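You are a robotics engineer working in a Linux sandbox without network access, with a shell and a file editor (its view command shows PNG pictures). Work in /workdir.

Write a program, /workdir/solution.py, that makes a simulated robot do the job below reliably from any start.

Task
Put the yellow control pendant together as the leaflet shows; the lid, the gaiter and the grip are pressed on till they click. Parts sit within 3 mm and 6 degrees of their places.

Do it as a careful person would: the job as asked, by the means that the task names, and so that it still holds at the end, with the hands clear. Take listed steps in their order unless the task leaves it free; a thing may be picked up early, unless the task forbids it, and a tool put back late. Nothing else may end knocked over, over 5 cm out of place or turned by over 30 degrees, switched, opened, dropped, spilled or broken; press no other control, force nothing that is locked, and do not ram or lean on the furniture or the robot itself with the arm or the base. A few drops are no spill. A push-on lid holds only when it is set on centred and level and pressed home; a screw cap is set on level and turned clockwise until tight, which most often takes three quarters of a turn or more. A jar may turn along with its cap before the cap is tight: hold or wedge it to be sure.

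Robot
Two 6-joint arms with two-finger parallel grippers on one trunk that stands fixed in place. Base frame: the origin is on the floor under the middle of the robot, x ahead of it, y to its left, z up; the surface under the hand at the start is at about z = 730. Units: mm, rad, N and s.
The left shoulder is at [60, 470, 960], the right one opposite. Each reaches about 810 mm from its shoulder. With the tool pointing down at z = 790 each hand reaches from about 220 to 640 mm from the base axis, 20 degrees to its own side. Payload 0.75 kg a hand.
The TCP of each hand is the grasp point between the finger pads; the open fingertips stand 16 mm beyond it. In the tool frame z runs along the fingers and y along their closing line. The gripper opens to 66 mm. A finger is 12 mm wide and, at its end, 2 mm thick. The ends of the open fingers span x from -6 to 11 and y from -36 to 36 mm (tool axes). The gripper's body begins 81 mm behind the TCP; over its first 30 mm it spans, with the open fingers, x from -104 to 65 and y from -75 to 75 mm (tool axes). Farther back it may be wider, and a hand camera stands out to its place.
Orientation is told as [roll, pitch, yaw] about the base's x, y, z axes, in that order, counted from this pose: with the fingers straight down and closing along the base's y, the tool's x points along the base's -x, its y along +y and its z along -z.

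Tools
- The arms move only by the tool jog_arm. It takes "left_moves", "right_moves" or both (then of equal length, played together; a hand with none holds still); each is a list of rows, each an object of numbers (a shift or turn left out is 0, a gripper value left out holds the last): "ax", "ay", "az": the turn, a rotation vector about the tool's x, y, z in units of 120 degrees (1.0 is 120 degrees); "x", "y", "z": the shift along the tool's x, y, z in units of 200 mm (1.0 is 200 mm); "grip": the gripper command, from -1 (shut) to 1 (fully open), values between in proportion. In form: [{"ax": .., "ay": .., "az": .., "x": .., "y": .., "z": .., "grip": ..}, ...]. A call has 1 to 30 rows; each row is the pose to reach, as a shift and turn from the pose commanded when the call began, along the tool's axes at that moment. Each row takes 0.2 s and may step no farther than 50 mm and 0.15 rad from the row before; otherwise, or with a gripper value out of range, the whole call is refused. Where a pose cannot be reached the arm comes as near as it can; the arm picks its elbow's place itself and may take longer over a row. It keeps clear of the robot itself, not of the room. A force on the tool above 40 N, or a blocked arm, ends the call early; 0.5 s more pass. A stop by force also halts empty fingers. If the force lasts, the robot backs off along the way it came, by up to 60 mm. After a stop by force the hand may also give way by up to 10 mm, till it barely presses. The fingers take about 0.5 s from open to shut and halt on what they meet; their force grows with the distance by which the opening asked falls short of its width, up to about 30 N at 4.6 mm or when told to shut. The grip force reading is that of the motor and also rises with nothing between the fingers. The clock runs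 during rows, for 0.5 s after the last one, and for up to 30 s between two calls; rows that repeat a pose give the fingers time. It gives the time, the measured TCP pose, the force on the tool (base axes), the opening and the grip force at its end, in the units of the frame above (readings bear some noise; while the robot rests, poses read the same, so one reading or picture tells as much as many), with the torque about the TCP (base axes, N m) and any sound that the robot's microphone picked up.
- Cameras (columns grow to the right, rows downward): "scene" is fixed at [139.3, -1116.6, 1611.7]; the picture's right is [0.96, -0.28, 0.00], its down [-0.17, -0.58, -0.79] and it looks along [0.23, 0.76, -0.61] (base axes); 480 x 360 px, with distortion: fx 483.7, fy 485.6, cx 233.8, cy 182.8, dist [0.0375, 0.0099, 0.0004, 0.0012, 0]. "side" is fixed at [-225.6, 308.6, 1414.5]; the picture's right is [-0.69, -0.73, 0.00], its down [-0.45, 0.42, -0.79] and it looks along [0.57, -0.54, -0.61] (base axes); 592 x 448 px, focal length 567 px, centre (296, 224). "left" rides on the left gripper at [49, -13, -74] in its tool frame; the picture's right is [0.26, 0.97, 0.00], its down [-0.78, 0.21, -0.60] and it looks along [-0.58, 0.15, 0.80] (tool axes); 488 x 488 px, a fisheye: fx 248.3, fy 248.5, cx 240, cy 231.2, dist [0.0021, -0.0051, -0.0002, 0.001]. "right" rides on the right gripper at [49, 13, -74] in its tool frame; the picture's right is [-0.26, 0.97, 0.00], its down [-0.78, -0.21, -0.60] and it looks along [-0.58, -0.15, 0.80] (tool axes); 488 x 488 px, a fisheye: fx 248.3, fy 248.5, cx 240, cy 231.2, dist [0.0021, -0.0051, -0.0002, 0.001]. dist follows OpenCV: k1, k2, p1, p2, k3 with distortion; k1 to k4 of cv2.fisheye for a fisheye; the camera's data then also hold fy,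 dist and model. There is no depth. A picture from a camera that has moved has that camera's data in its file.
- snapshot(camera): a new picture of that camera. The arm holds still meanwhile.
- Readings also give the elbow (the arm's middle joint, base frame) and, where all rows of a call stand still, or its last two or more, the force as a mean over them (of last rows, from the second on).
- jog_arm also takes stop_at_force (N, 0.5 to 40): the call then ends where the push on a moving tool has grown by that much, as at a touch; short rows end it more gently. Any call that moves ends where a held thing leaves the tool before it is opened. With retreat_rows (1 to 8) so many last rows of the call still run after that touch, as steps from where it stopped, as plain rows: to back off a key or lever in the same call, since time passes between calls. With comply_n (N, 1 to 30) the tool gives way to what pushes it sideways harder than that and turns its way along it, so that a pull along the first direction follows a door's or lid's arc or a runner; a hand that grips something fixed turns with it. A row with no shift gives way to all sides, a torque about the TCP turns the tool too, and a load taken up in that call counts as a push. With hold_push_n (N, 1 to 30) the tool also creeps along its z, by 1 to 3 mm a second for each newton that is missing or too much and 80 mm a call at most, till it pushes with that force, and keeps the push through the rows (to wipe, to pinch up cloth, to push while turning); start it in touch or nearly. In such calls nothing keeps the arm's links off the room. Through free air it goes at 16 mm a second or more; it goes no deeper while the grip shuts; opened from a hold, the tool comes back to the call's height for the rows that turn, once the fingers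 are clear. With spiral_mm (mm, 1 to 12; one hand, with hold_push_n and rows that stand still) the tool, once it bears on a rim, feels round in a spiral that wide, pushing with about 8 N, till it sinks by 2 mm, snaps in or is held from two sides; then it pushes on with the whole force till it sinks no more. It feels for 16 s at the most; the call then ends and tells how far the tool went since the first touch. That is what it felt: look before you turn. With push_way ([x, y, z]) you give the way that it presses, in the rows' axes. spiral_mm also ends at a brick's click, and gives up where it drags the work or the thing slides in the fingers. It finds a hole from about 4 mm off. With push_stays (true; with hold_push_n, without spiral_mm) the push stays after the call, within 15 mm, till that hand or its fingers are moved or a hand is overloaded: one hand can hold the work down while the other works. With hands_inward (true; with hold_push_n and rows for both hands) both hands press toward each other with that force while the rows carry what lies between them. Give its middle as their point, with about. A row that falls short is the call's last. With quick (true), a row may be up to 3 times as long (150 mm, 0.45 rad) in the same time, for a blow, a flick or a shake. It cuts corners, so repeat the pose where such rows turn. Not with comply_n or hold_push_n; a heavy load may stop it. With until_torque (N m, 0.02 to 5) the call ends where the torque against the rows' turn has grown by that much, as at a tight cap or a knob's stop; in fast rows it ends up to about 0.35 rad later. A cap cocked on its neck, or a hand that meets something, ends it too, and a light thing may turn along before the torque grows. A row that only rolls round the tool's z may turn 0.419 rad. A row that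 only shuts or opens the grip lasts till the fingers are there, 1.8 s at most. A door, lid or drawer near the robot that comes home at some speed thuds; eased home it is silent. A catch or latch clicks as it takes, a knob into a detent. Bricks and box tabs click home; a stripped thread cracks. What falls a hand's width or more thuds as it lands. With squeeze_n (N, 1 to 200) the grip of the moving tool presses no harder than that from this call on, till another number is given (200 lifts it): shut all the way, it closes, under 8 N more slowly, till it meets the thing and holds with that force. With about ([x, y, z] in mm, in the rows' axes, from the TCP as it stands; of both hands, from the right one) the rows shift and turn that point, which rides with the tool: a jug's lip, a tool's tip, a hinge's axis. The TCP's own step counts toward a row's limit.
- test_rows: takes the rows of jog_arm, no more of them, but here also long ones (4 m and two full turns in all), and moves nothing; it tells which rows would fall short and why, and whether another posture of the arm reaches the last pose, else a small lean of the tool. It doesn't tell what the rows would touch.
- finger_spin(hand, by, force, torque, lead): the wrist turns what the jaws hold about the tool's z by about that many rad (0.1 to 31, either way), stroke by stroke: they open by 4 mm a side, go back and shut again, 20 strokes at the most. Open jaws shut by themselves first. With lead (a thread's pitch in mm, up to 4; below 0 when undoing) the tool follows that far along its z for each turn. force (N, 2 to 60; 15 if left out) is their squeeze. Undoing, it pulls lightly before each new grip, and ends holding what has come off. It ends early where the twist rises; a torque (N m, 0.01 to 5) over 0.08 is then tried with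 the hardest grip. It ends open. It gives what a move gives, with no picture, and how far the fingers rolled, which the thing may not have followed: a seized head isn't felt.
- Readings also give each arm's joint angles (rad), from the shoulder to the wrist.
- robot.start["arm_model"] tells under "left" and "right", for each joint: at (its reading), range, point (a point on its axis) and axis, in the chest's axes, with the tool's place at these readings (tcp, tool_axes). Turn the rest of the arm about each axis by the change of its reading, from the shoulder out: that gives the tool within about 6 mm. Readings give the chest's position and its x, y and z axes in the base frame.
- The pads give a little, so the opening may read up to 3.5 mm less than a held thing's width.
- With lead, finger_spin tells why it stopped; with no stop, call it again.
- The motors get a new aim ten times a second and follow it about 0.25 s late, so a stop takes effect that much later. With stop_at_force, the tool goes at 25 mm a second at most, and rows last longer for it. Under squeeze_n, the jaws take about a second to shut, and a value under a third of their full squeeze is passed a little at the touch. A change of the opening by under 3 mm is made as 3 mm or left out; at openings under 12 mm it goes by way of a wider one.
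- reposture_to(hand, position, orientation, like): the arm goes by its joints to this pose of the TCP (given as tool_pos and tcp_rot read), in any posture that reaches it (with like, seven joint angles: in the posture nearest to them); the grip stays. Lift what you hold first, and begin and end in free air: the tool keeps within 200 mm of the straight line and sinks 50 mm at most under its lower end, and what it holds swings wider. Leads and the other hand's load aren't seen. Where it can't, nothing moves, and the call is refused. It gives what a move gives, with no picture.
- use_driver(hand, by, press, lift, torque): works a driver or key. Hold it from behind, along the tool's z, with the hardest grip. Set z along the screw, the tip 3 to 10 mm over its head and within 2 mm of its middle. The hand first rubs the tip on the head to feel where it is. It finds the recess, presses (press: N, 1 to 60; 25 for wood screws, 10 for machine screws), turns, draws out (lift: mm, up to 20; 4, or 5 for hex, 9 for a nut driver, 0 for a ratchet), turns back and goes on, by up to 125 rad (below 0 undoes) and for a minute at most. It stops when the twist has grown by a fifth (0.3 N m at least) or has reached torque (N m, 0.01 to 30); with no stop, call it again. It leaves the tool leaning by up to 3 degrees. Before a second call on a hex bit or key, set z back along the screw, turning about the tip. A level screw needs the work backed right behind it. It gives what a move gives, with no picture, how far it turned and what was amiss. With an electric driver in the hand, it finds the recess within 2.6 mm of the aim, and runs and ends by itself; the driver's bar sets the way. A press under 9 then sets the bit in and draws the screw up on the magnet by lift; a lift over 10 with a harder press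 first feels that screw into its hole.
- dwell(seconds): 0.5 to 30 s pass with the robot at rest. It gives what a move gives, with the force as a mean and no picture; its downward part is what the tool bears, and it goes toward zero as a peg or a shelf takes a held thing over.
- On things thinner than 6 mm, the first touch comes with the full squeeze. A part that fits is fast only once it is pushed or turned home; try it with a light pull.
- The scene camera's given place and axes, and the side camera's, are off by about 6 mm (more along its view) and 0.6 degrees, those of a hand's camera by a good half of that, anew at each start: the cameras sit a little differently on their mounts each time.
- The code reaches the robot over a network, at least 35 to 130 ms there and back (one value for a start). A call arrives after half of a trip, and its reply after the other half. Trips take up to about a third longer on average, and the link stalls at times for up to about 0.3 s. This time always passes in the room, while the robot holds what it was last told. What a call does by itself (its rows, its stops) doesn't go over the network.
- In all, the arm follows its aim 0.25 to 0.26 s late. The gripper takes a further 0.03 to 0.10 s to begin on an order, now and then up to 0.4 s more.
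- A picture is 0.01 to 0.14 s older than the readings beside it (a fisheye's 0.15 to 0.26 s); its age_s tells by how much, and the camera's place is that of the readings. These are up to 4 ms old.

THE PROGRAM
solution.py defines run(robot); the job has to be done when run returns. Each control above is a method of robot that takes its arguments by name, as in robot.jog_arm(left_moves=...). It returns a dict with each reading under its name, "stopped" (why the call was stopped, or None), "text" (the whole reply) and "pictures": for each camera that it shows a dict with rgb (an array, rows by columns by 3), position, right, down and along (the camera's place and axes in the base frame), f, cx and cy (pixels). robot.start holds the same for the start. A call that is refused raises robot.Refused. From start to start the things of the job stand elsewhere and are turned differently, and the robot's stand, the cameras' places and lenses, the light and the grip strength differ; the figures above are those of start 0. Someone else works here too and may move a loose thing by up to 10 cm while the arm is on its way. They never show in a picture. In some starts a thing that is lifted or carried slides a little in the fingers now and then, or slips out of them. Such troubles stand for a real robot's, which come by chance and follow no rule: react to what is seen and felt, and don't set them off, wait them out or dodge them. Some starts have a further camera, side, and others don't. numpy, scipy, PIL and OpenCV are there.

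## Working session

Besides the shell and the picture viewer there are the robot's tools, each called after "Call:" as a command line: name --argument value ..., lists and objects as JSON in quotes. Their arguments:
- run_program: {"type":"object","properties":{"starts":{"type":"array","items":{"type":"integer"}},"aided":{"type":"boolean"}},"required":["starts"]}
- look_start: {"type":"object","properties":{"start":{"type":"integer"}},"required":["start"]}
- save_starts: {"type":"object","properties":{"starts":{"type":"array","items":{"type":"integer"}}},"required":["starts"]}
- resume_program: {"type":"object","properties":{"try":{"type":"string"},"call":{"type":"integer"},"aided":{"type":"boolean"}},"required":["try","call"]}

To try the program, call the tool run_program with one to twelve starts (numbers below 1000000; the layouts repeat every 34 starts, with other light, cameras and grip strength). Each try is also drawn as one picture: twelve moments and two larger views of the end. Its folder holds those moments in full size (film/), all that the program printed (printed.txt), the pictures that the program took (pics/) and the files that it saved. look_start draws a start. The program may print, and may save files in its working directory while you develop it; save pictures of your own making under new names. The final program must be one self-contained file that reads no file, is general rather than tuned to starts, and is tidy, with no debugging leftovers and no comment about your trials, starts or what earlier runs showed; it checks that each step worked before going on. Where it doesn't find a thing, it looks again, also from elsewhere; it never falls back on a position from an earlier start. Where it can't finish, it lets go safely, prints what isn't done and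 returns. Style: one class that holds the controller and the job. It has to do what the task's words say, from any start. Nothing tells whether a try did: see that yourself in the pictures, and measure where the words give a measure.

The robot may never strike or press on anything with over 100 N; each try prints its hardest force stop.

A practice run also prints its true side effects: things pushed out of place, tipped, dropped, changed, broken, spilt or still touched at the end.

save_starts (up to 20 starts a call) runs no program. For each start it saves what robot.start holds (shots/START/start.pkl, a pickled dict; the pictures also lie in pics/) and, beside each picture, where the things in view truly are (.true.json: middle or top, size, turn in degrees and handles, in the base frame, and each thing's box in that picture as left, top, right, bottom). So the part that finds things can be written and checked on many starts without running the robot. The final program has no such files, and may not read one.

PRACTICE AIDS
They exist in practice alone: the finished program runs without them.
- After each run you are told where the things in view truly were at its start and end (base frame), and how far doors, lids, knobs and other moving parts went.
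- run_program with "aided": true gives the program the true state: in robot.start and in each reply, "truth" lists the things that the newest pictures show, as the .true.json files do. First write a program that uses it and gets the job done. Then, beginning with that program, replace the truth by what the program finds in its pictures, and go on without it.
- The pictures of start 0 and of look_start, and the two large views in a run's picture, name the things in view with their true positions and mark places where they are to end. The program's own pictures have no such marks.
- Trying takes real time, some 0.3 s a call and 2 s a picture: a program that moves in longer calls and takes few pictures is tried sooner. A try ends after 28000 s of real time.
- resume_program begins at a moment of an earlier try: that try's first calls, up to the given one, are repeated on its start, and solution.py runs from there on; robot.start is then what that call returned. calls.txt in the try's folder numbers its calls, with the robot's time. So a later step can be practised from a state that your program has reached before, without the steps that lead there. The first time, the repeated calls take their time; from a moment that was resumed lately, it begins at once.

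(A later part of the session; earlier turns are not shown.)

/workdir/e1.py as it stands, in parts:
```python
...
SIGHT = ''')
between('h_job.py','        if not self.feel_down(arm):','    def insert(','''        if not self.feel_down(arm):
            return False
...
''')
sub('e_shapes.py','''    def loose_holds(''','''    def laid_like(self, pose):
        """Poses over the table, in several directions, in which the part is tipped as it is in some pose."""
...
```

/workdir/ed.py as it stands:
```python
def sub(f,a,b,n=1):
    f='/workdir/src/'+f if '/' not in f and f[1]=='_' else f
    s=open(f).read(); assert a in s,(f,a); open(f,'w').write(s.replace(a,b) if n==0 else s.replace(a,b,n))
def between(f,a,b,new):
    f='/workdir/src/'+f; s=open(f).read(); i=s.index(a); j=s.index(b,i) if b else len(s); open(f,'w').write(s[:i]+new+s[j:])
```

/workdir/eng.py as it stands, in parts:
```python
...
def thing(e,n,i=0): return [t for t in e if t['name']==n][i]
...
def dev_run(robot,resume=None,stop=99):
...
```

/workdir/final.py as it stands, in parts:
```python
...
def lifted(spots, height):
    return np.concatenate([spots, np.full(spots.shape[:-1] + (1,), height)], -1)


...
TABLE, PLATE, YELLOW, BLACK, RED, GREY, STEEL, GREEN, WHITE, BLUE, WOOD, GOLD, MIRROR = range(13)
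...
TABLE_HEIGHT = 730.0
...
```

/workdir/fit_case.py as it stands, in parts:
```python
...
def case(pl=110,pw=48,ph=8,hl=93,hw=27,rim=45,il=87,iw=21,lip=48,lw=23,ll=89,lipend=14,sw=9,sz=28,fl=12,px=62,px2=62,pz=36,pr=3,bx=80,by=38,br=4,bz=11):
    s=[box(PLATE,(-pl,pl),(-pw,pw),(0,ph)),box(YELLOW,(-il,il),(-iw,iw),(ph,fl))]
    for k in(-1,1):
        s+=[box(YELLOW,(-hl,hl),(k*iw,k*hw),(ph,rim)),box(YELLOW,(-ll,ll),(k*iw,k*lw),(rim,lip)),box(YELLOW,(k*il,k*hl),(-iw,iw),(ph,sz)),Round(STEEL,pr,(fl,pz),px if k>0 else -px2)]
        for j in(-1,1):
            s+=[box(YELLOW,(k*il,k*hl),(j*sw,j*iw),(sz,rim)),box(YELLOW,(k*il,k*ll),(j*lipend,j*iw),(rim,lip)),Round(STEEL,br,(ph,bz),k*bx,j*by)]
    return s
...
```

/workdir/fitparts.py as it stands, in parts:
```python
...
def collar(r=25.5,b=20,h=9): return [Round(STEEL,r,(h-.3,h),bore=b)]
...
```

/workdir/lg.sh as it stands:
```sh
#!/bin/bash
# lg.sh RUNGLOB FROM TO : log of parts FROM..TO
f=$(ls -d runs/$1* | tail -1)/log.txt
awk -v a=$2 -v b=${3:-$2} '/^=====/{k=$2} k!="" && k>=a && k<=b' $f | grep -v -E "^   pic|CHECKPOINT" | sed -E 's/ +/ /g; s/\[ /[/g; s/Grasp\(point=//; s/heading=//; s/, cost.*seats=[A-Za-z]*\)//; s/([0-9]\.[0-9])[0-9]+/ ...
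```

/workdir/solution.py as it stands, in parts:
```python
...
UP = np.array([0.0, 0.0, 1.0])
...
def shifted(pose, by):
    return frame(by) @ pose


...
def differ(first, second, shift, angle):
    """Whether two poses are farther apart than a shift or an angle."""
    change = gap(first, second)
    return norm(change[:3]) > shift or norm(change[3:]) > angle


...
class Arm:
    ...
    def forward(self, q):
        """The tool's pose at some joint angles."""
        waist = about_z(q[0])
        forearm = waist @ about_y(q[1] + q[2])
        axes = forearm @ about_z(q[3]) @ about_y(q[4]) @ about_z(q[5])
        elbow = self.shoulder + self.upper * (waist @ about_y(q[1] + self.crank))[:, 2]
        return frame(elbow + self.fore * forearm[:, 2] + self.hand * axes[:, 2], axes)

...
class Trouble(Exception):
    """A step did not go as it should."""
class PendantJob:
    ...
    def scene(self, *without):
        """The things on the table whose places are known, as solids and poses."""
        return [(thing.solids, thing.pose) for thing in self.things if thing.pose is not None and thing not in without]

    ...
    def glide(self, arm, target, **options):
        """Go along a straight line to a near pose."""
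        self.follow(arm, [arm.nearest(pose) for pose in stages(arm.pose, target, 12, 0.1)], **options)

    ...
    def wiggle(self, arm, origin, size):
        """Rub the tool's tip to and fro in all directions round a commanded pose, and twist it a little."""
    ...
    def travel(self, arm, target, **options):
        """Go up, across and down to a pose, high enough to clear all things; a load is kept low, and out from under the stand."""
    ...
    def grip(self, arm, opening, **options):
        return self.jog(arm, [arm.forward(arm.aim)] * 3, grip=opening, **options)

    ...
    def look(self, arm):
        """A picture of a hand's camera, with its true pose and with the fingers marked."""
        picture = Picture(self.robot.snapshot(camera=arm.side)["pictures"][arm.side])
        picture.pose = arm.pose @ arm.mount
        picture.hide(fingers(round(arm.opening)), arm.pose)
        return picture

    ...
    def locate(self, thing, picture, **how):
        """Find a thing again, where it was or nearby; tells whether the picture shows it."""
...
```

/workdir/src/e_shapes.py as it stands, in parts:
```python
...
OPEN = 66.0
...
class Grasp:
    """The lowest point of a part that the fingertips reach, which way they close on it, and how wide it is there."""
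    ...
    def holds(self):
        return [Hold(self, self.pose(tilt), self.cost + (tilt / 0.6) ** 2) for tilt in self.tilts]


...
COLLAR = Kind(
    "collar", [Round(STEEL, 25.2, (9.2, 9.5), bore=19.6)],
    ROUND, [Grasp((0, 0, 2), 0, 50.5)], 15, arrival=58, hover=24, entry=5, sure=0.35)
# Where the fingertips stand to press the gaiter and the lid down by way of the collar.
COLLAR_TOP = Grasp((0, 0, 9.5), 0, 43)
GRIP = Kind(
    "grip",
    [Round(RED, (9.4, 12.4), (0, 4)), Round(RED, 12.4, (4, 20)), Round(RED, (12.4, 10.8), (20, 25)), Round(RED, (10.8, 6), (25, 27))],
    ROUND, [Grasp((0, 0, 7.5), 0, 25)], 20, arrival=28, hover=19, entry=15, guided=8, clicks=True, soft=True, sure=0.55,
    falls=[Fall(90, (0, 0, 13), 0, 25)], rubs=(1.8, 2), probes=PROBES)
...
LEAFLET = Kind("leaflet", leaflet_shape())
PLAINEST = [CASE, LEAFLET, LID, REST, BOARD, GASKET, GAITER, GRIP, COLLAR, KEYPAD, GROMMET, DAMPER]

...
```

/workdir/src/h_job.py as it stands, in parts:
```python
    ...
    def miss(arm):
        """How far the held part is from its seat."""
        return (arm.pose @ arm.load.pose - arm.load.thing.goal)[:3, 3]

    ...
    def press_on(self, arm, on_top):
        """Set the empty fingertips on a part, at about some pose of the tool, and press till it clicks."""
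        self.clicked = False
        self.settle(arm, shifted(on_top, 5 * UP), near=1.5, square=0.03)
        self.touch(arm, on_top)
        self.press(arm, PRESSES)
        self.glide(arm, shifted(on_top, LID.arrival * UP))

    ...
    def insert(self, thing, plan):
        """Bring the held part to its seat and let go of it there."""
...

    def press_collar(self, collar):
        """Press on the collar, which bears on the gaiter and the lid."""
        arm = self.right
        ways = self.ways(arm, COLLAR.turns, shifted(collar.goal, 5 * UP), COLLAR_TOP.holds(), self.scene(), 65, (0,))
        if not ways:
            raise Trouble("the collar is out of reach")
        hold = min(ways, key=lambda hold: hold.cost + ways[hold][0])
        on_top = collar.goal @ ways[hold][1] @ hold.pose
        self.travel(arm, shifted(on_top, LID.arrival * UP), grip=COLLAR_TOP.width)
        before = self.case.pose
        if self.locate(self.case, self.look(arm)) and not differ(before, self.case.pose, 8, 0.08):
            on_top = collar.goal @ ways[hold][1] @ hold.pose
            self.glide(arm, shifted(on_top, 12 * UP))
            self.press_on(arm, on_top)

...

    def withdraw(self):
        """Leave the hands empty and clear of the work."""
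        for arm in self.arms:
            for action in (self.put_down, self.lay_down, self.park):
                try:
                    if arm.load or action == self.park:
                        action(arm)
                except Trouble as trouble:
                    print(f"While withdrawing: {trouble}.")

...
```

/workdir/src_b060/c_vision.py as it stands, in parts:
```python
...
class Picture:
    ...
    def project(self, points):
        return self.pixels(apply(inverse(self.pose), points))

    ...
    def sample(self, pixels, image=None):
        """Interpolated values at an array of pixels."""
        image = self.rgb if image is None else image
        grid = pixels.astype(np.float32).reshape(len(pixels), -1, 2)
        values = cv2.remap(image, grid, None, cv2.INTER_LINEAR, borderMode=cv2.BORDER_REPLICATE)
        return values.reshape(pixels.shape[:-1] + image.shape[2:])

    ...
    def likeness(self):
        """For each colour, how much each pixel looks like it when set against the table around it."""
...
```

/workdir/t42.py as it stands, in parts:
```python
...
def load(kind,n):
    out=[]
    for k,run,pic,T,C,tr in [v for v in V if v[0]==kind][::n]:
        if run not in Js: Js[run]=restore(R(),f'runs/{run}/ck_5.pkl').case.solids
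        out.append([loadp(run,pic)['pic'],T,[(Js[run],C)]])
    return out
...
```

```bash
cd /workdir; cat src/c_vision.py; sed -n 1,20p src/a_geom.py
```

```text
# ---------------------------------------------------------------- pictures


def tone(rgb):
    """Lightness, redness and yellowness on a log scale."""
    log = np.log(np.asarray(rgb, np.float32) + 10)
    r, g, b = log[..., 0], log[..., 1], log[..., 2]
    return np.stack([(r + g + b) / 3, r - g, g - b], -1)


class Picture:
    """A camera's picture with its lens and its pose in the base frame."""

    def __init__(self, data):
        self.rgb = np.asarray(data["rgb"], np.float32)
        self.focal = np.array([data["f"], data.get("fy", data["f"])])
        self.centre = np.array([data["cx"], data["cy"]])
        self.fisheye = data.get("model") == "fisheye"
        self.dist = np.array(data.get("dist", np.zeros(5)), float)
        axes = np.array([data["right"], data["down"], data["along"]], float).T
        self.pose = frame(data["position"], Rotation.from_matrix(axes).as_matrix())
        self.hidden = np.zeros(self.rgb.shape[:2], np.uint8)

    def pixels(self, points):
        """Pixels of points given in the camera's frame."""
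        x, y, z = np.moveaxis(points, -1, 0)
        if self.fisheye:
            radius = np.hypot(x, y) + 1e-9
            angle = np.arctan2(radius, z)
            scale = angle * np.polyval(np.r_[self.dist[::-1], 1], angle ** 2) / radius
            return np.stack([x * scale, y * scale], -1) * self.focal + self.centre
        x, y = x / np.maximum(z, 1e-3), y / np.maximum(z, 1e-3)
        k1, k2, p1, p2, k3 = self.dist
        r2 = np.minimum(x * x + y * y, 4)
        scale = 1 + r2 * (k1 + r2 * (k2 + r2 * k3))
        bent = [x * scale + 2 * p1 * x * y + p2 * (r2 + 2 * x * x), y * scale + p1 * (r2 + 2 * y * y) + 2 * p2 * x * y]
        return np.stack(bent, -1) * self.focal + self.centre

    def project(self, points):
        return self.pixels(apply(inverse(self.pose), points))

    def rays(self, pixels):
        """Unit directions of pixels, in the base frame."""
        flat = (np.asarray(pixels, float) - self.centre) / self.focal
        if self.fisheye:
            radius = np.linalg.norm(flat, axis=-1, keepdims=True) + 1e-9
            angle = radius
            for _ in range(3):
                angle = radius / np.polyval(np.r_[self.dist[::-1], 1], angle ** 2)
            ways = np.concatenate([flat / radius * np.sin(angle), np.cos(angle)], -1)
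        else:
            ways = np.concatenate([flat, np.ones_like(flat[..., :1])], -1)
            for _ in range(3):
                ways[..., :2] += flat - (self.pixels(ways) - self.centre) / self.focal
        return unit(ways) @ self.pose[:3, :3].T

    def sample(self, pixels, image=None):
        """Interpolated values at an array of pixels."""
        image = self.rgb if image is None else image
        grid = pixels.astype(np.float32).reshape(len(pixels), -1, 2)
        values = cv2.remap(image, grid, None, cv2.INTER_LINEAR, borderMode=cv2.BORDER_REPLICATE)
        return values.reshape(pixels.shape[:-1] + image.shape[2:])

    def hide(self, solids, pose):
        """Mark the pixels that the hand covers."""
        eye = apply(inverse(pose), self.pose[:3, 3])
        for solid in solids:
            ways = unit(solid.corners - eye)
            ahead = unit(ways.mean(0))
            flat = ways / (ways @ ahead)[:, None] @ np.linalg.svd(ahead[None])[2][1:].T
            rim = solid.corners[ConvexHull(flat).vertices]
            rim = np.linspace(rim, np.roll(rim, -1, 0), 10, axis=1).reshape(-1, 3)
            cv2.fillPoly(self.hidden, [(self.project(apply(pose, rim)) * 4).round().astype(np.int32)], 1, shift=2)
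        self.hidden = cv2.dilate(self.hidden, cv2.getStructuringElement(cv2.MORPH_ELLIPSE, (5, 5)))
        self.hidden[HAND_ROW:] = 1

    def shows(self, pixels):
        """Whether pixels lie in the picture and clear of the hand."""
        inside = np.all((pixels > 3) & (pixels < np.array(self.rgb.shape[1::-1]) - 4), -1)
        if self.fisheye:
            inside &= np.linalg.norm((pixels - self.centre) / self.focal, axis=-1) < LENS_RIM
        spots = np.where(inside[..., None], pixels, 0).round().astype(int)
        return inside & (self.hidden[spots[..., 1], spots[..., 0]] == 0)

    @cached_property
    def likeness(self):
        """For each colour, how much each pixel looks like it when set against the table around it."""
        tones, pixels = tone(cv2.GaussianBlur(self.rgb, (0, 0), 0.6)), grid((0, 0), self.rgb.shape[1::-1], 1)
        spots = self.project(lifted(grid(WORK_AREA[0] + 80, WORK_AREA[1] - 160, 4), TABLE_HEIGHT))
        seen = self.sample(spots, tones)[self.shows(spots) & (self.sample(spots, tones)[..., 1] < 0.14)]
        tones -= np.median(seen[seen[:, 0] >= np.percentile(seen[:, 0], 30)], 0) if len(seen) else 0
        plain = (np.all(np.abs(tones) < (0.45, 0.06, 0.1), -1) & self.shows(pixels)).astype(np.float32)[..., None]
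        tones -= cv2.GaussianBlur(tones * plain, (0, 0), 16) / (cv2.GaussianBlur(plain, (0, 0), 16)[..., None] + 0.02)
        likeness = []
        for typical, spread in zip(TONES[:GOLD], TONE_SPREADS):
            misses = (tones - typical) / spread
            misses[..., 0] = np.maximum(misses[..., 0], -misses[..., 0] / 1.7)
            likeness.append(np.exp(-0.5 * np.square(misses).sum(-1)))
        return likeness

    def backdrop(self, scene, blind):
        """The pixels that the hand or known things of some colours take up, and how much each looks as the scene would."""
        pixels, size = grid((0, 0), self.rgb.shape[1::-1], 2), self.rgb.shape[1::-1]
        depth, colours, _ = cast(scene, self.pose[:3, 3], self.rays(pixels).reshape(-1, 3))

        def widened(mask):
            mask = cv2.dilate(mask.reshape(pixels.shape[:2]).astype(np.uint8), np.ones((3, 3)))
            return cv2.resize(mask, size, interpolation=cv2.INTER_NEAREST)

        covered = widened(np.isfinite(depth) & np.isin(colours, blind)) | ~self.shows(grid((0, 0), size, 1))
        return covered, np.max([likeness * widened(colours == colour) for colour, likeness in enumerate(self.likeness)], 0)


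class Pattern:
    """Points at which a resting shape shows its colours, and points around it at which the table shows."""

    def __init__(self, solids, stance):
        half = 1.3 * max(norm(apply(stance, solid.middle)[:2]) + solid.radius for solid in solids) + 5
        pitch, eye = half / 110, UP * 1e4
        spots = grid((-half, -half), (half, half), pitch)
        rays = unit(lifted(spots, 0) - eye).reshape(-1, 3)
        depth, colours, _ = cast([(solids, stance)], eye, rays)
        tops, colours = (eye[2] + rays[:, 2] * depth).reshape(spots.shape[:2]), colours.reshape(spots.shape[:2])
        tops = tops[tuple(ndimage.distance_transform_edt(np.isinf(tops) | (colours == MIRROR), return_indices=True)[1])]
        self.radius = np.linalg.norm(spots[colours != TABLE], axis=1).max()
        self.cell = float(np.clip(self.radius / 24, 2, 5))
        areas = {colour: np.sum(colours == colour) * pitch ** 2 for colour in set(colours.flat) - {TABLE, MIRROR, GOLD}}
        self.shares = {colour: np.sqrt(area) for colour, area in areas.items() if area > 60}
        self.main, self.groups = max(self.shares, key=self.shares.get), {}
        for colour in (TABLE, *self.shares):
            inward = ndimage.distance_transform_edt(colours == colour) * pitch
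            chosen = np.abs(inward - 2.2 * self.cell) < pitch if colour == TABLE else inward >= min(0.6 * inward.max(), self.cell)
            points = np.c_[spots[chosen], (tops[chosen] / 1.5 / self.cell).round() * 1.5 * self.cell]
            self.groups[colour] = np.random.default_rng(0).permutation(points)[:36]

    def match(self, picture, covered, ground, area, turns):
        """The best poses for the shape within an area of the table and a range of turns, each with a score of up to one."""
        pad = int(self.radius / self.cell) + 5
        spots = grid(area[0] - pad * self.cell, area[1] + pad * self.cell, self.cell)
        likeness, size = [ground, *picture.likeness[1:]], np.subtract(spots.shape[:2], 2 * pad)

        @lru_cache(maxsize=None)
        def layer(colour, height):
            rival = self.main if colour == TABLE else TABLE
            odds = likeness[colour] / (likeness[colour] + likeness[rival] + 0.01)
            image = np.where(covered, np.float32(0.7 if colour == TABLE else 0.2), odds)
            values = picture.sample(picture.project(lifted(spots, TABLE_HEIGHT + height)), image)
            if colour == TABLE:
                return np.maximum(values, layer(TABLE, 0)) if 0 < height < 60 else values
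            return cv2.dilate(values, np.ones((2, 2))) if self.cell > 2 else values

        def mean(colour, yaw):
            total, points = np.zeros(size, np.float32), self.groups[colour]
            for (x, y, _), height in zip((points @ about_z(yaw).T / self.cell).round().astype(int) + pad, points[:, 2]):
                total += layer(colour, height)[y:y + size[0], x:x + size[1]]
            return total / len(points)

        best, yaws = np.zeros(size, np.float32), np.zeros(size)
        for yaw in np.arange(*turns, 1.6 * self.cell / self.radius):
            score = mean(TABLE, yaw)
            for colour, share in self.shares.items():
                score *= mean(colour, yaw) ** float(share / sum(self.shares.values()))
            yaws[score > best] = yaw
            best = np.maximum(best, score)
        layer.cache_clear()
        places, found = spots[pad:-pad, pad:-pad], []
        while len(found) < 3 and best.max() > 0.22:
            index = np.unravel_index(best.argmax(), size)
            found.append((float(best[index]), frame([*places[index], TABLE_HEIGHT], yaw=yaws[index])))
            best[np.linalg.norm(places - places[index], axis=-1) < max(12, 0.4 * self.radius)] = 0
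        return found


class Outline:
    """The edges of a shape that a picture should show, and where it does show them."""

    def __init__(self, picture, solids, pose, scene=(), spacing=3.0):
        eye = picture.pose[:3, 3]
        local_eye = apply(inverse(pose), eye)
        parts = []
        for solid in solids:
            pitch = spacing * max(norm(solid.middle - local_eye), 60) / picture.focal[0]
            parts += solid.edges(local_eye, pitch)
        points, tangents = (np.vstack(part) for part in zip(*parts))
        world = apply(pose, points)
        pixels = picture.project(world)
        along = picture.project(apply(pose, points + 0.1 * tangents)) - pixels
        distance = np.linalg.norm(world - eye, axis=1)
        keep = picture.shows(pixels) & (np.linalg.norm(along, axis=1) > 0.025 * picture.focal[0] / distance)
        scene = [(solids, pose), *scene]
        keep[keep] = cast(scene, eye, unit(world[keep] - eye))[0] > distance[keep] - 0.25
        points, pixels, across = points[keep], pixels[keep], unit(along[keep])[:, ::-1] * [1, -1]
        sides = np.vstack([pixels - 0.9 * across, pixels + 0.9 * across])
        _, colour, normal = cast(scene, eye, picture.rays(sides))
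        tones = TONES[colour] + np.outer(normal[:, 2].clip(0, 1) - 1, [0.45, 0, 0])
        (colour_a, colour_b), (tone_a, tone_b) = np.split(colour, 2), np.split(tones, 2)
        contrast = (tone_b - tone_a) * TONE_WEIGHT
        crease = colour_a == colour_b
        either_way = np.isin([colour_a, colour_b], (GREY, STEEL)).any(0) & ~np.isin([colour_a, colour_b], (TABLE, WHITE)).any(0)
        contrast[either_way, 0] = 0.101
        keep = (np.linalg.norm(contrast, axis=1) > 0.1) & ~(crease & (colour_a != YELLOW) & (colour_a != GREY))
        keep &= (colour_a != MIRROR) & (colour_b != MIRROR)
        self.picture, self.points, self.pixels, self.across = picture, points[keep], pixels[keep], across[keep]
        self.contrast, self.either_way = contrast[keep], either_way[keep]
        self.trust = (np.where(crease, 0.4, 1.0) * EDGE_TRUST[[colour_a, colour_b]].min(0))[keep]
        self.found = self.pixels

    def search(self, pose, reach):
        """Look across each edge, up to reach pixels from where the pose puts it; gives the weight of each find."""
        pixels = self.picture.project(apply(pose, self.points))
        offsets = np.arange(-2 * round(reach) - 7, 2 * round(reach) + 8) / 2
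        spots = pixels[:, None] + offsets[None, :, None] * self.across[:, None]
        along = self.across[:, None, ::-1] * [1, -1]
        profile = sum(self.picture.sample(spots + k * along) for k in (-1, 0, 1)) / 3
        tones = tone(profile) * TONE_WEIGHT
        change = (tones[:, 6:] - tones[:, :-6])[:, 2:-2]
        change[self.either_way, :, 0] = np.abs(change[self.either_way, :, 0])
        size = np.linalg.norm(self.contrast, axis=1)
        match = np.einsum("nkc,nc->nk", change, self.contrast / size[:, None])
        match = np.clip(match / np.minimum(size, 0.35)[:, None], 0, None) ** 0.7
        match *= np.clip(np.einsum("nkc,nc->nk", unit(change), unit(self.contrast)), 0, 1)
        match *= self.picture.shows(spots[:, 5:-5])
        best = (match * np.exp(-0.5 * (offsets[5:-5] / reach) ** 2)).argmax(1)
        rows = np.arange(len(best))
        way = unit(profile[rows, best + 8] - profile[rows, best + 2])
        slope = np.einsum("nkc,nc->nk", profile[:, 2:] - profile[:, :-2], way)
        window = best[:, None] + 4 + np.arange(-3, 4)
        peak = window[rows, slope[rows[:, None], window].argmax(1)]
        before, top, after = (slope[rows, peak + k] for k in (-1, 0, 1))
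        fine = np.clip((before - after) / (2 * np.minimum(before + after - 2 * top, -1e-3)), -1, 1)
        self.found = pixels + (offsets[peak + 1] + fine / 2)[:, None] * self.across
        self.quality = np.clip((match[rows, best] - 0.25) / 0.5, 0, 1)  # dev
        return self.trust * np.clip((match[rows, best] - 0.25) / 0.5, 0, 1)

    def misses(self, pose):
        return np.sum((self.picture.project(apply(pose, self.points)) - self.found) * self.across, 1)


def fit_shape(pictures, solids, guess, spread, scene=(), reaches=(6, 4, 2.5, 1.5)):
    """Move a shape till its edges match one or more pictures; spread tells how sure the guess is, in its own axes.

    Gives the pose, the share of edges that agree, and the information matrix.
    """
    def misses(at):
        return np.concatenate([outline.misses(at) for outline in outlines])

    spread = np.asarray(spread, float)
    prior = np.diag(spread ** -2.0) if spread.ndim == 1 else spread
    pose, nudges = guess, np.diag([0.02] * 3 + [2e-4] * 3)
    for reach in reaches:
        outlines = [Outline(picture, solids, pose, scene) for picture in np.atleast_1d(pictures)]
        outlines = [outline for outline in outlines if len(outline.points) >= 8]
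        if not outlines:
            return guess, 0.0, prior
        weights = np.concatenate([outline.search(pose, reach) for outline in outlines])
        for scale in np.geomspace(reach / 2, max(reach / 5, 0.45), 4):
            miss = misses(pose)
            rates = np.stack([(misses(pose @ step(n)) - miss) / n.sum() for n in nudges], 1)
            weight = weights / (1 + (miss / scale) ** 2) ** 2 / EDGE_NOISE ** 2
            information = rates.T @ (weight[:, None] * rates) + prior
            pose = pose @ step(-np.linalg.solve(information, rates.T @ (weight * miss) + prior @ gap(guess, pose)))
    agreement = weights @ (np.abs(misses(pose)) < 1.1) / (sum(outline.trust.sum() for outline in outlines) + 4)
    return pose, float(agreement), information
import re
from dataclasses import dataclass
from functools import cached_property, lru_cache
from itertools import islice, product

import cv2
import numpy as np
from scipy import ndimage
from scipy.optimize import least_squares
from scipy.spatial import ConvexHull, Delaunay
from scipy.spatial.transform import Rotation

# ---------------------------------------------------------------- geometry

UP = np.array([0.0, 0.0, 1.0])
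TOOL_DOWN = np.diag([-1.0, 1.0, -1.0])


def unit(v):
    v = np.asarray(v, float)
```

```bash
cd /workdir; python - <<'E'
from ed import *
sub('c_vision.py','''        @lru_cache(maxsize=None)
        def layer(colour, height):
            rival = self.main if colour == TABLE else TABLE
            odds = likeness[colour] / (likeness[colour] + likeness[rival] + 0.01)
            image = np.where(covered, np.float32(0.7 if colour == TABLE else 0.2), odds)
            values = picture.sample(picture.project(lifted(spots, TABLE_HEIGHT + height)), image)
            if colour == TABLE:
                return np.maximum(values, layer(TABLE, 0)) if 0 < height < 60 else values
            return cv2.dilate(values, np.ones((2, 2))) if self.cell > 2 else values
''','''        @lru_cache(maxsize=None)
        def chances(colour, height):
            rival = self.main if colour == TABLE else TABLE
            odds = likeness[colour] / (likeness[colour] + likeness[rival] + 0.01)
            image = np.where(covered, np.float32(0.7 if colour == TABLE else 0.2), odds)
            return picture.sample(picture.project(lifted(spots, TABLE_HEIGHT + height)), image)

        @lru_cache(maxsize=None)
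        def layer(colour, height):
            values = chances(colour, height)
            if colour == TABLE:
                return np.maximum(values, chances(TABLE, 0)) if 0 < height < 60 else values
            return cv2.dilate(values, np.ones((2, 2))) if self.cell > 2 else values
''')
sub('c_vision.py','''        layer.cache_clear()
''','')
E
python t62.py
```

```text
import (96, 96)
20
pics (114, 115)
lid True (216, 216) 2.6s
board rest True (216, 216) 1.2s
joystick board True (216, 216) 2.9s
gasket True (216, 216) 2.1s
gaiter True (221, 221) 1.4s
grip True (221, 221) 0.8s
collar True (221, 221) 1.0s
keypad True (221, 221) 1.6s
slot grommet True (221, 221) 1.1s
slot grommet True (221, 221) 1.1s
damper ring True (221, 221) 0.6s
damper ring True (221, 221) 0.6s
fallen (203, 225) 8.5s
```

```bash
cd /workdir; python - <<'E'
from ed import *
sub('e_shapes.py','''# Where the fingertips stand to press the gaiter and the lid down by way of the collar.
COLLAR_TOP = Grasp((0, 0, 9.5), 0, 43)
''','')
sub('e_shapes.py','''PLAINEST = [''','''# Where the fingertips stand to press on a part that is in its seat; the collar bears on the gaiter and the lid.
TOPS = {COLLAR: Grasp((0, 0, 9.5), 0, 43), GRIP: Grasp((0, 0, 27), 0, 4)}
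PLAINEST = [''')
between('h_job.py','    def press_collar(','    def withdraw(','''    def press_top(self, part):
        """Press on a part that is in its seat."""
        arm, top, before = self.right, TOPS[part.kind], self.case.pose
        ways = self.ways(arm, part.kind.turns, shifted(part.goal, 5 * UP), top.holds(), self.scene(), 65, (0,))
        if not ways:
            raise Trouble(f"the top of the {part.kind.name} is out of reach")
        hold = min(ways, key=lambda hold: hold.cost + ways[hold][0])
        tool = ways[hold][1] @ hold.pose
        self.travel(arm, shifted(part.goal @ tool, 70 * UP), grip=OPEN)
        if self.locate(self.case, self.look(arm)) and not differ(before, self.case.pose, 8, 0.08):
            self.glide(arm, shifted(part.goal @ tool, 12 * UP), grip=top.width)
            self.press_on(arm, part.goal @ tool)

    def make_fast(self):
        """See to it that all catches hold, since one may have been heard to pop open again."""
        catches = sum(part.kind.clicks for part in self.parts)
        for part in [part for part in self.parts if part.kind in TOPS] * 2:
            if self.catches < catches:
                self.note('MAKE FAST', self.catches, part.kind.name)
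                self.press_top(part)
        if self.catches < catches:
            raise Trouble("a part that had clicked has come loose again")

''')
sub('h_job.py','''            self.glide(arm, shifted(part.goal @ tool, 12 * UP), grip=top.width)
''','''            self.grip(arm, top.width)
            self.glide(arm, shifted(part.goal @ tool, 12 * UP))
''')
E
cat > poptest2.py <<'E'
import sys; sys.path.insert(0,'/workdir')
from eng import *
def run(robot):
    cls=PendantJob; ph=cls.press_home
    def press_home(s,arm):
        if arm.load.thing.kind is GRIP:
            for size in (5,6,7):
                if s.catches<2: break
                s.wiggle(arm,arm.forward(arm.aim),size); s.note('FORCED rub',size,s.catches,s.miss(arm),arm.force)
            s.clicked=True; return True
        return ph(s,arm)
    cls.press_home=press_home
    dev_run(robot)
E
python -c "import eng"; cp poptest2.py solution.py; rm -rf runs/03[0-6]_* runs/04[0-6]_*
```

```text
(no output)
```

Call:
run_program --starts '[391,372,395,399,255]' --aided true

```text
start 391: the program ran to its end; ended at 968 s after 511 calls; force stops 0; side effects: none; picture: runs/063_start391/film.png
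truly, at the start (base frame, mm): pendant case middle [544.0, -107.0, 754.0], turned -90.0 degrees; slot grommet middle [332.0, -157.0, 739.0], turned -62.0 degrees; damper ring middle [539.0, -257.0, 736.0], turned -129.0 degrees; slot grommet middle [380.0, -354.0, 739.0], turned -17.0 degrees; damper ring middle [503.0, -274.0, 736.0], turned 100.0 degrees; joystick board middle [466.0, 113.0, 779.0], turned 96.0 degrees; rubber keypad middle [441.0, -351.0, 744.0], turned -90.0 degrees; lid gasket middle [558.0, 140.0, 744.0], turned -80.0 degrees; clamp collar middle [417.0, -193.0, 734.0], turned 70.0 degrees; pendant lid middle [328.0, 77.0, 738.0], turned -93.0 degrees; stick gaiter middle [329.0, -212.0, 747.0], turned 98.0 degrees; stick grip middle [405.0, -10.0, 743.0], turned -158.0 degrees; wooden board rest middle [521.0, 134.0, 736.0], turned -80.0 degrees
truly, at the end (base frame, mm): pendant case middle [543.0, -108.0, 754.0], turned -90.0 degrees; slot grommet middle [542.0, -18.0, 765.0], turned 90.0 degrees; slot grommet middle [543.0, -198.0, 765.0], turned 90.0 degrees; joystick board middle [542.0, -108.0, 795.0], turned -90.0 degrees; rubber keypad middle [542.0, -83.0, 774.0], turned 90.0 degrees; lid gasket middle [539.0, -109.0, 779.0], turned 90.0 degrees; clamp collar middle [417.0, -193.0, 734.0], turned 70.0 degrees; pendant lid middle [328.0, 77.0, 738.0], turned -93.0 degrees; stick gaiter middle [329.0, -212.0, 747.0], turned 98.0 degrees; stick grip middle [405.0, -10.0, 743.0], turned -158.0 degrees; wooden board rest middle [521.0, 134.0, 736.0], turned -80.0 degrees
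[560.8] the keypad lies askew
[585.8] the fingers got no good hold of the keypad
[785.0] the gasket slipped out of the fingers
[839.6] the gasket slipped out of the fingers
[913.1] the gasket slipped out of the fingers
[963.8] the gasket slipped out of the fingers
Stopped: the gasket slipped out of the fingers. Not fitted: gasket, lid, gaiter, collar, grip. cpu 116

start 372: the program ran to its end; ended at 1127 s after 650 calls; force stops 1, the hardest at 42 N; side effects: none; picture: runs/063_start372/film.png
truly, at the start (base frame, mm): pendant case middle [528.0, -186.0, 754.0], turned -93.0 degrees; slot grommet middle [401.0, -419.0, 739.0], turned 180.0 degrees; damper ring middle [359.0, -244.0, 736.0], turned -149.0 degrees; slot grommet middle [323.0, -343.0, 739.0], turned 144.0 degrees; damper ring middle [332.0, -404.0, 736.0], turned 13.0 degrees; joystick board middle [422.0, -81.0, 767.0], turned 77.0 degrees; rubber keypad middle [482.0, -396.0, 744.0], turned 102.0 degrees; lid gasket middle [534.0, 93.0, 744.0], turned -84.0 degrees; clamp collar middle [339.0, -129.0, 734.0], turned -119.0 degrees; pendant lid middle [288.0, 28.0, 738.0], turned 84.0 degrees; stick gaiter middle [410.0, -336.0, 747.0], turned 21.0 degrees; stick grip middle [364.0, 73.0, 743.0], turned -25.0 degrees; wooden board rest middle [496.0, 89.0, 736.0], turned -84.0 degrees
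truly, at the end (base frame, mm): pendant case middle [528.0, -186.0, 754.0], turned -93.0 degrees; slot grommet middle [533.0, -96.0, 765.0], turned 87.0 degrees; damper ring middle [526.0, -248.0, 752.0], turned -84.0 degrees; slot grommet middle [524.0, -276.0, 765.0], turned 87.0 degrees; damper ring middle [531.0, -123.0, 752.0], turned -99.0 degrees; joystick board middle [528.0, -185.0, 795.0], turned -93.0 degrees; rubber keypad middle [530.0, -161.0, 774.0], turned -92.0 degrees; lid gasket middle [529.0, -185.0, 776.0], turned -93.0 degrees; clamp collar middle [526.0, -221.0, 791.0], turned -27.0 degrees; pendant lid middle [528.0, -186.0, 779.0], turned -93.0 degrees; stick gaiter middle [527.0, -221.0, 800.0], turned -21.0 degrees; stick grip middle [526.0, -220.0, 832.0], turned -166.0 degrees; wooden board rest middle [496.0, 90.0, 736.0], turned -84.0 degrees
[763.2] the gaiter slipped out of the fingers
The pendant is put together. cpu 101

start 395: the program ran to its end; ended at 1300 s after 710 calls; force stops 1, the hardest at 44 N; side effects: none; picture: runs/063_start395/film.png
truly, at the start (base frame, mm): pendant case middle [520.0, -110.0, 754.0], turned -90.0 degrees; slot grommet middle [376.0, -104.0, 739.0], turned -94.0 degrees; damper ring middle [620.0, -131.0, 736.0], turned 168.0 degrees; slot grommet middle [500.0, -315.0, 739.0], turned 152.0 degrees; damper ring middle [598.0, -315.0, 736.0], turned 144.0 degrees; joystick board middle [503.0, 126.0, 779.0], turned -106.0 degrees; rubber keypad middle [628.0, -207.0, 744.0], turned -69.0 degrees; lid gasket middle [590.0, 137.0, 744.0], turned -102.0 degrees; clamp collar middle [379.0, -160.0, 734.0], turned -100.0 degrees; pendant lid middle [368.0, 128.0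, 738.0], turned -88.0 degrees; stick gaiter middle [530.0, -395.0, 747.0], turned 179.0 degrees; stick grip middle [489.0, -270.0, 743.0], turned -13.0 degrees; wooden board rest middle [553.0, 146.0, 736.0], turned -102.0 degrees
truly, at the end (base frame, mm): pendant case middle [520.0, -110.0, 754.0], turned -90.0 degrees; slot grommet middle [520.0, -200.0, 765.0], turned 90.0 degrees; damper ring middle [520.0, -48.0, 752.0], turned 122.0 degrees; slot grommet middle [520.0, -20.0, 765.0], turned 90.0 degrees; damper ring middle [520.0, -172.0, 752.0], turned -82.0 degrees; joystick board middle [520.0, -109.0, 795.0], turned -90.0 degrees; rubber keypad middle [520.0, -85.0, 774.0], turned 90.0 degrees; lid gasket middle [520.0, -110.0, 776.0], turned -90.0 degrees; clamp collar middle [519.0, -145.0, 791.0], turned 167.0 degrees; pendant lid middle [520.0, -110.0, 779.0], turned -90.0 degrees; stick gaiter middle [520.0, -145.0, 800.0], turned 167.0 degrees; stick grip middle [520.0, -144.0, 832.0], turned -106.0 degrees; wooden board rest middle [553.0, 146.0, 736.0], turned -102.0 degrees
The pendant is put together. cpu 91

start 399: the program ran to its end; ended at 1089 s after 617 calls; force stops 0; side effects: none; picture: runs/063_start399/film.png
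truly, at the start (base frame, mm): pendant case middle [470.0, -110.0, 754.0], turned -90.0 degrees; slot grommet middle [294.0, -99.0, 739.0], turned 52.0 degrees; damper ring middle [565.0, -272.0, 736.0], turned -155.0 degrees; slot grommet middle [380.0, -8.0, 739.0], turned -97.0 degrees; damper ring middle [379.0, -246.0, 736.0], turned 39.0 degrees; joystick board middle [553.0, -51.0, 767.0], turned -91.0 degrees; rubber keypad middle [354.0, -142.0, 744.0], turned -77.0 degrees; lid gasket middle [528.0, 143.0, 744.0], turned -118.0 degrees; clamp collar middle [374.0, -364.0, 734.0], turned -40.0 degrees; pendant lid middle [314.0, 62.0, 738.0], turned 95.0 degrees; stick gaiter middle [475.0, -311.0, 747.0], turned 11.0 degrees; stick grip middle [307.0, -271.0, 743.0], turned 64.0 degrees; wooden board rest middle [494.0, 161.0, 736.0], turned -118.0 degrees; pendant leaflet middle [716.0, -181.0, 863.0], turned -91.0 degrees
truly, at the end (base frame, mm): pendant case middle [470.0, -110.0, 754.0], turned -90.0 degrees; slot grommet middle [470.0, -20.0, 765.0], turned -90.0 degrees; damper ring middle [470.0, -48.0, 752.0], turned -97.0 degrees; slot grommet middle [470.0, -200.0, 765.0], turned -90.0 degrees; damper ring middle [470.0, -172.0, 752.0], turned 97.0 degrees; joystick board middle [470.0, -110.0, 795.0], turned -90.0 degrees; rubber keypad middle [470.0, -85.0, 774.0], turned 90.0 degrees; lid gasket middle [470.0, -110.0, 776.0], turned 90.0 degrees; clamp collar middle [470.0, -145.0, 791.0], turned 120.0 degrees; pendant lid middle [470.0, -110.0, 779.0], turned -90.0 degrees; stick gaiter middle [470.0, -145.0, 800.0], turned 143.0 degrees; stick grip middle [470.0, -145.0, 832.0], turned -160.0 degrees; wooden board rest middle [494.0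, 161.0, 736.0], turned -119.0 degrees; pendant leaflet middle [716.0, -181.0, 863.0], turned -91.0 degrees
The pendant is put together. cpu 107

start 255: the program ran to its end; ended at 1116 s after 629 calls; force stops 0; side effects: none; picture: runs/063_start255/film.png
truly, at the start (base frame, mm): pendant case middle [544.0, -108.0, 754.0], turned -90.0 degrees; slot grommet middle [332.0, -157.0, 739.0], turned -62.0 degrees; damper ring middle [539.0, -257.0, 736.0], turned -129.0 degrees; slot grommet middle [380.0, -354.0, 739.0], turned -17.0 degrees; damper ring middle [503.0, -274.0, 736.0], turned 100.0 degrees; joystick board middle [466.0, 113.0, 779.0], turned 96.0 degrees; rubber keypad middle [441.0, -351.0, 744.0], turned -90.0 degrees; lid gasket middle [558.0, 140.0, 744.0], turned -80.0 degrees; clamp collar middle [417.0, -193.0, 734.0], turned 70.0 degrees; pendant lid middle [328.0, 76.0, 738.0], turned -93.0 degrees; stick gaiter middle [329.0, -212.0, 747.0], turned 98.0 degrees; stick grip middle [405.0, -10.0, 743.0], turned -158.0 degrees; wooden board rest middle [521.0, 133.0, 736.0], turned -80.0 degrees
truly, at the end (base frame, mm): pendant case middle [544.0, -108.0, 754.0], turned -90.0 degrees; slot grommet middle [544.0, -18.0, 765.0], turned 90.0 degrees; damper ring middle [544.0, -45.0, 752.0], turned 162.0 degrees; damper ring middle [544.0, -170.0, 752.0], turned -179.0 degrees; joystick board middle [544.0, -107.0, 795.0], turned -90.0 degrees; rubber keypad middle [544.0, -83.0, 774.0], turned 90.0 degrees; lid gasket middle [544.0, -108.0, 776.0], turned 90.0 degrees; clamp collar middle [543.0, -143.0, 791.0], turned -180.0 degrees; pendant lid middle [544.0, -108.0, 779.0], turned -90.0 degrees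; stick gaiter middle [544.0, -143.0, 800.0], turned 12.0 degrees; stick grip middle [544.0, -142.0, 832.0], turned 169.0 degrees; wooden board rest middle [520.0, 134.0, 736.0], turned -79.0 degrees
The pendant is put together. cpu 91
```

```bash
cd /workdir; cp final.py solution.py; for s in 372 395 399 255; do echo "== $s"; grep -n "FORCED\|MAKE FAST\|SOUND\|STOP\|TROUBLE" runs/063_start$s/log.txt | cut -c1-110 | tail -9; done; ./lg.sh 063_start391 690 970 | cut -c1-190 | grep -v "pic \|travel"
```

```text
== 372
477:[763.2] TROUBLE the gaiter slipped out of the fingers TRUE [ 120.  -110.   -19.9] yaw -6 tilt 0 at [410.0,
557:   SOUND 526 heard: snap
639:[1051.5] FORCED rub 5 2 [-0.51 -0.43  0.2 ] [-0.6 -0.7  4.9]
640:[1057.8] FORCED rub 6 2 [ 0.94 -0.24 -0.11] [1.3 1.2 7.4]
641:[1064.0] FORCED rub 7 2 [-0.33 -0.4   0.01] [ 0.9 -0.4  5. ]
646:[1068.4] MAKE FAST 2 collar
658:   STOP 635 stopped in row 3 (right hand): the force on the tool passed its limit at 42 N (the readings ar
661:[1098.7] MAKE FAST 2 grip
667:   SOUND 647 heard: snap
== 395
500:   SOUND 521 heard: snap
547:   SOUND 578 heard: snap
630:[1209.4] FORCED rub 5 2 [ 0.23  0.93 -0.42] [-1.4 -1.2  4.1]
631:[1215.7] FORCED rub 6 2 [-1.38  0.73 -0.4 ] [-2.7 -1.9  2.9]
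632:[1222.0] FORCED rub 7 2 [-0.05  1.35 -0.42] [-0.4  0.   4.2]
637:[1226.8] MAKE FAST 2 collar
649:   STOP 687 stopped in row 4 (right hand): the force on the tool passed its limit at 44 N (the readings ar
652:[1253.8] MAKE FAST 2 grip
661:   SOUND 707 heard: snap
== 399
532:   SOUND 506 heard: snap
611:[1016.5] FORCED rub 5 2 [-0.78  0.91 -0.8 ] [-1.2 -0.5  4.3]
612:[1022.7] FORCED rub 6 2 [-0.5   1.   -0.89] [-0.8 -1.3  4. ]
613:   SOUND 586 heard: pop
615:[1028.9] FORCED rub 7 1 [-0.37  1.6  -1.4 ] [ 0.6 -0.9  1.2]
620:[1033.3] MAKE FAST 1 collar
627:   SOUND 601 heard: snap
630:[1059.0] MAKE FAST 2 grip
637:   SOUND 614 heard: snap
== 255
479:   SOUND 465 heard: snap
528:   SOUND 510 heard: snap
615:[1045.8] FORCED rub 5 2 [ 0.77 -0.27 -1.17] [-1.5 -1.8  3.3]
616:   SOUND 593 heard: pop
617:[1052.0] FORCED rub 6 1 [ 2.52  0.48 -1.35] [1.7 1.5 5. ]
622:[1057.2] MAKE FAST 1 collar
629:   SOUND 607 heard: snap
632:[1078.3] MAKE FAST 2 grip
640:   SOUND 626 heard: snap
```

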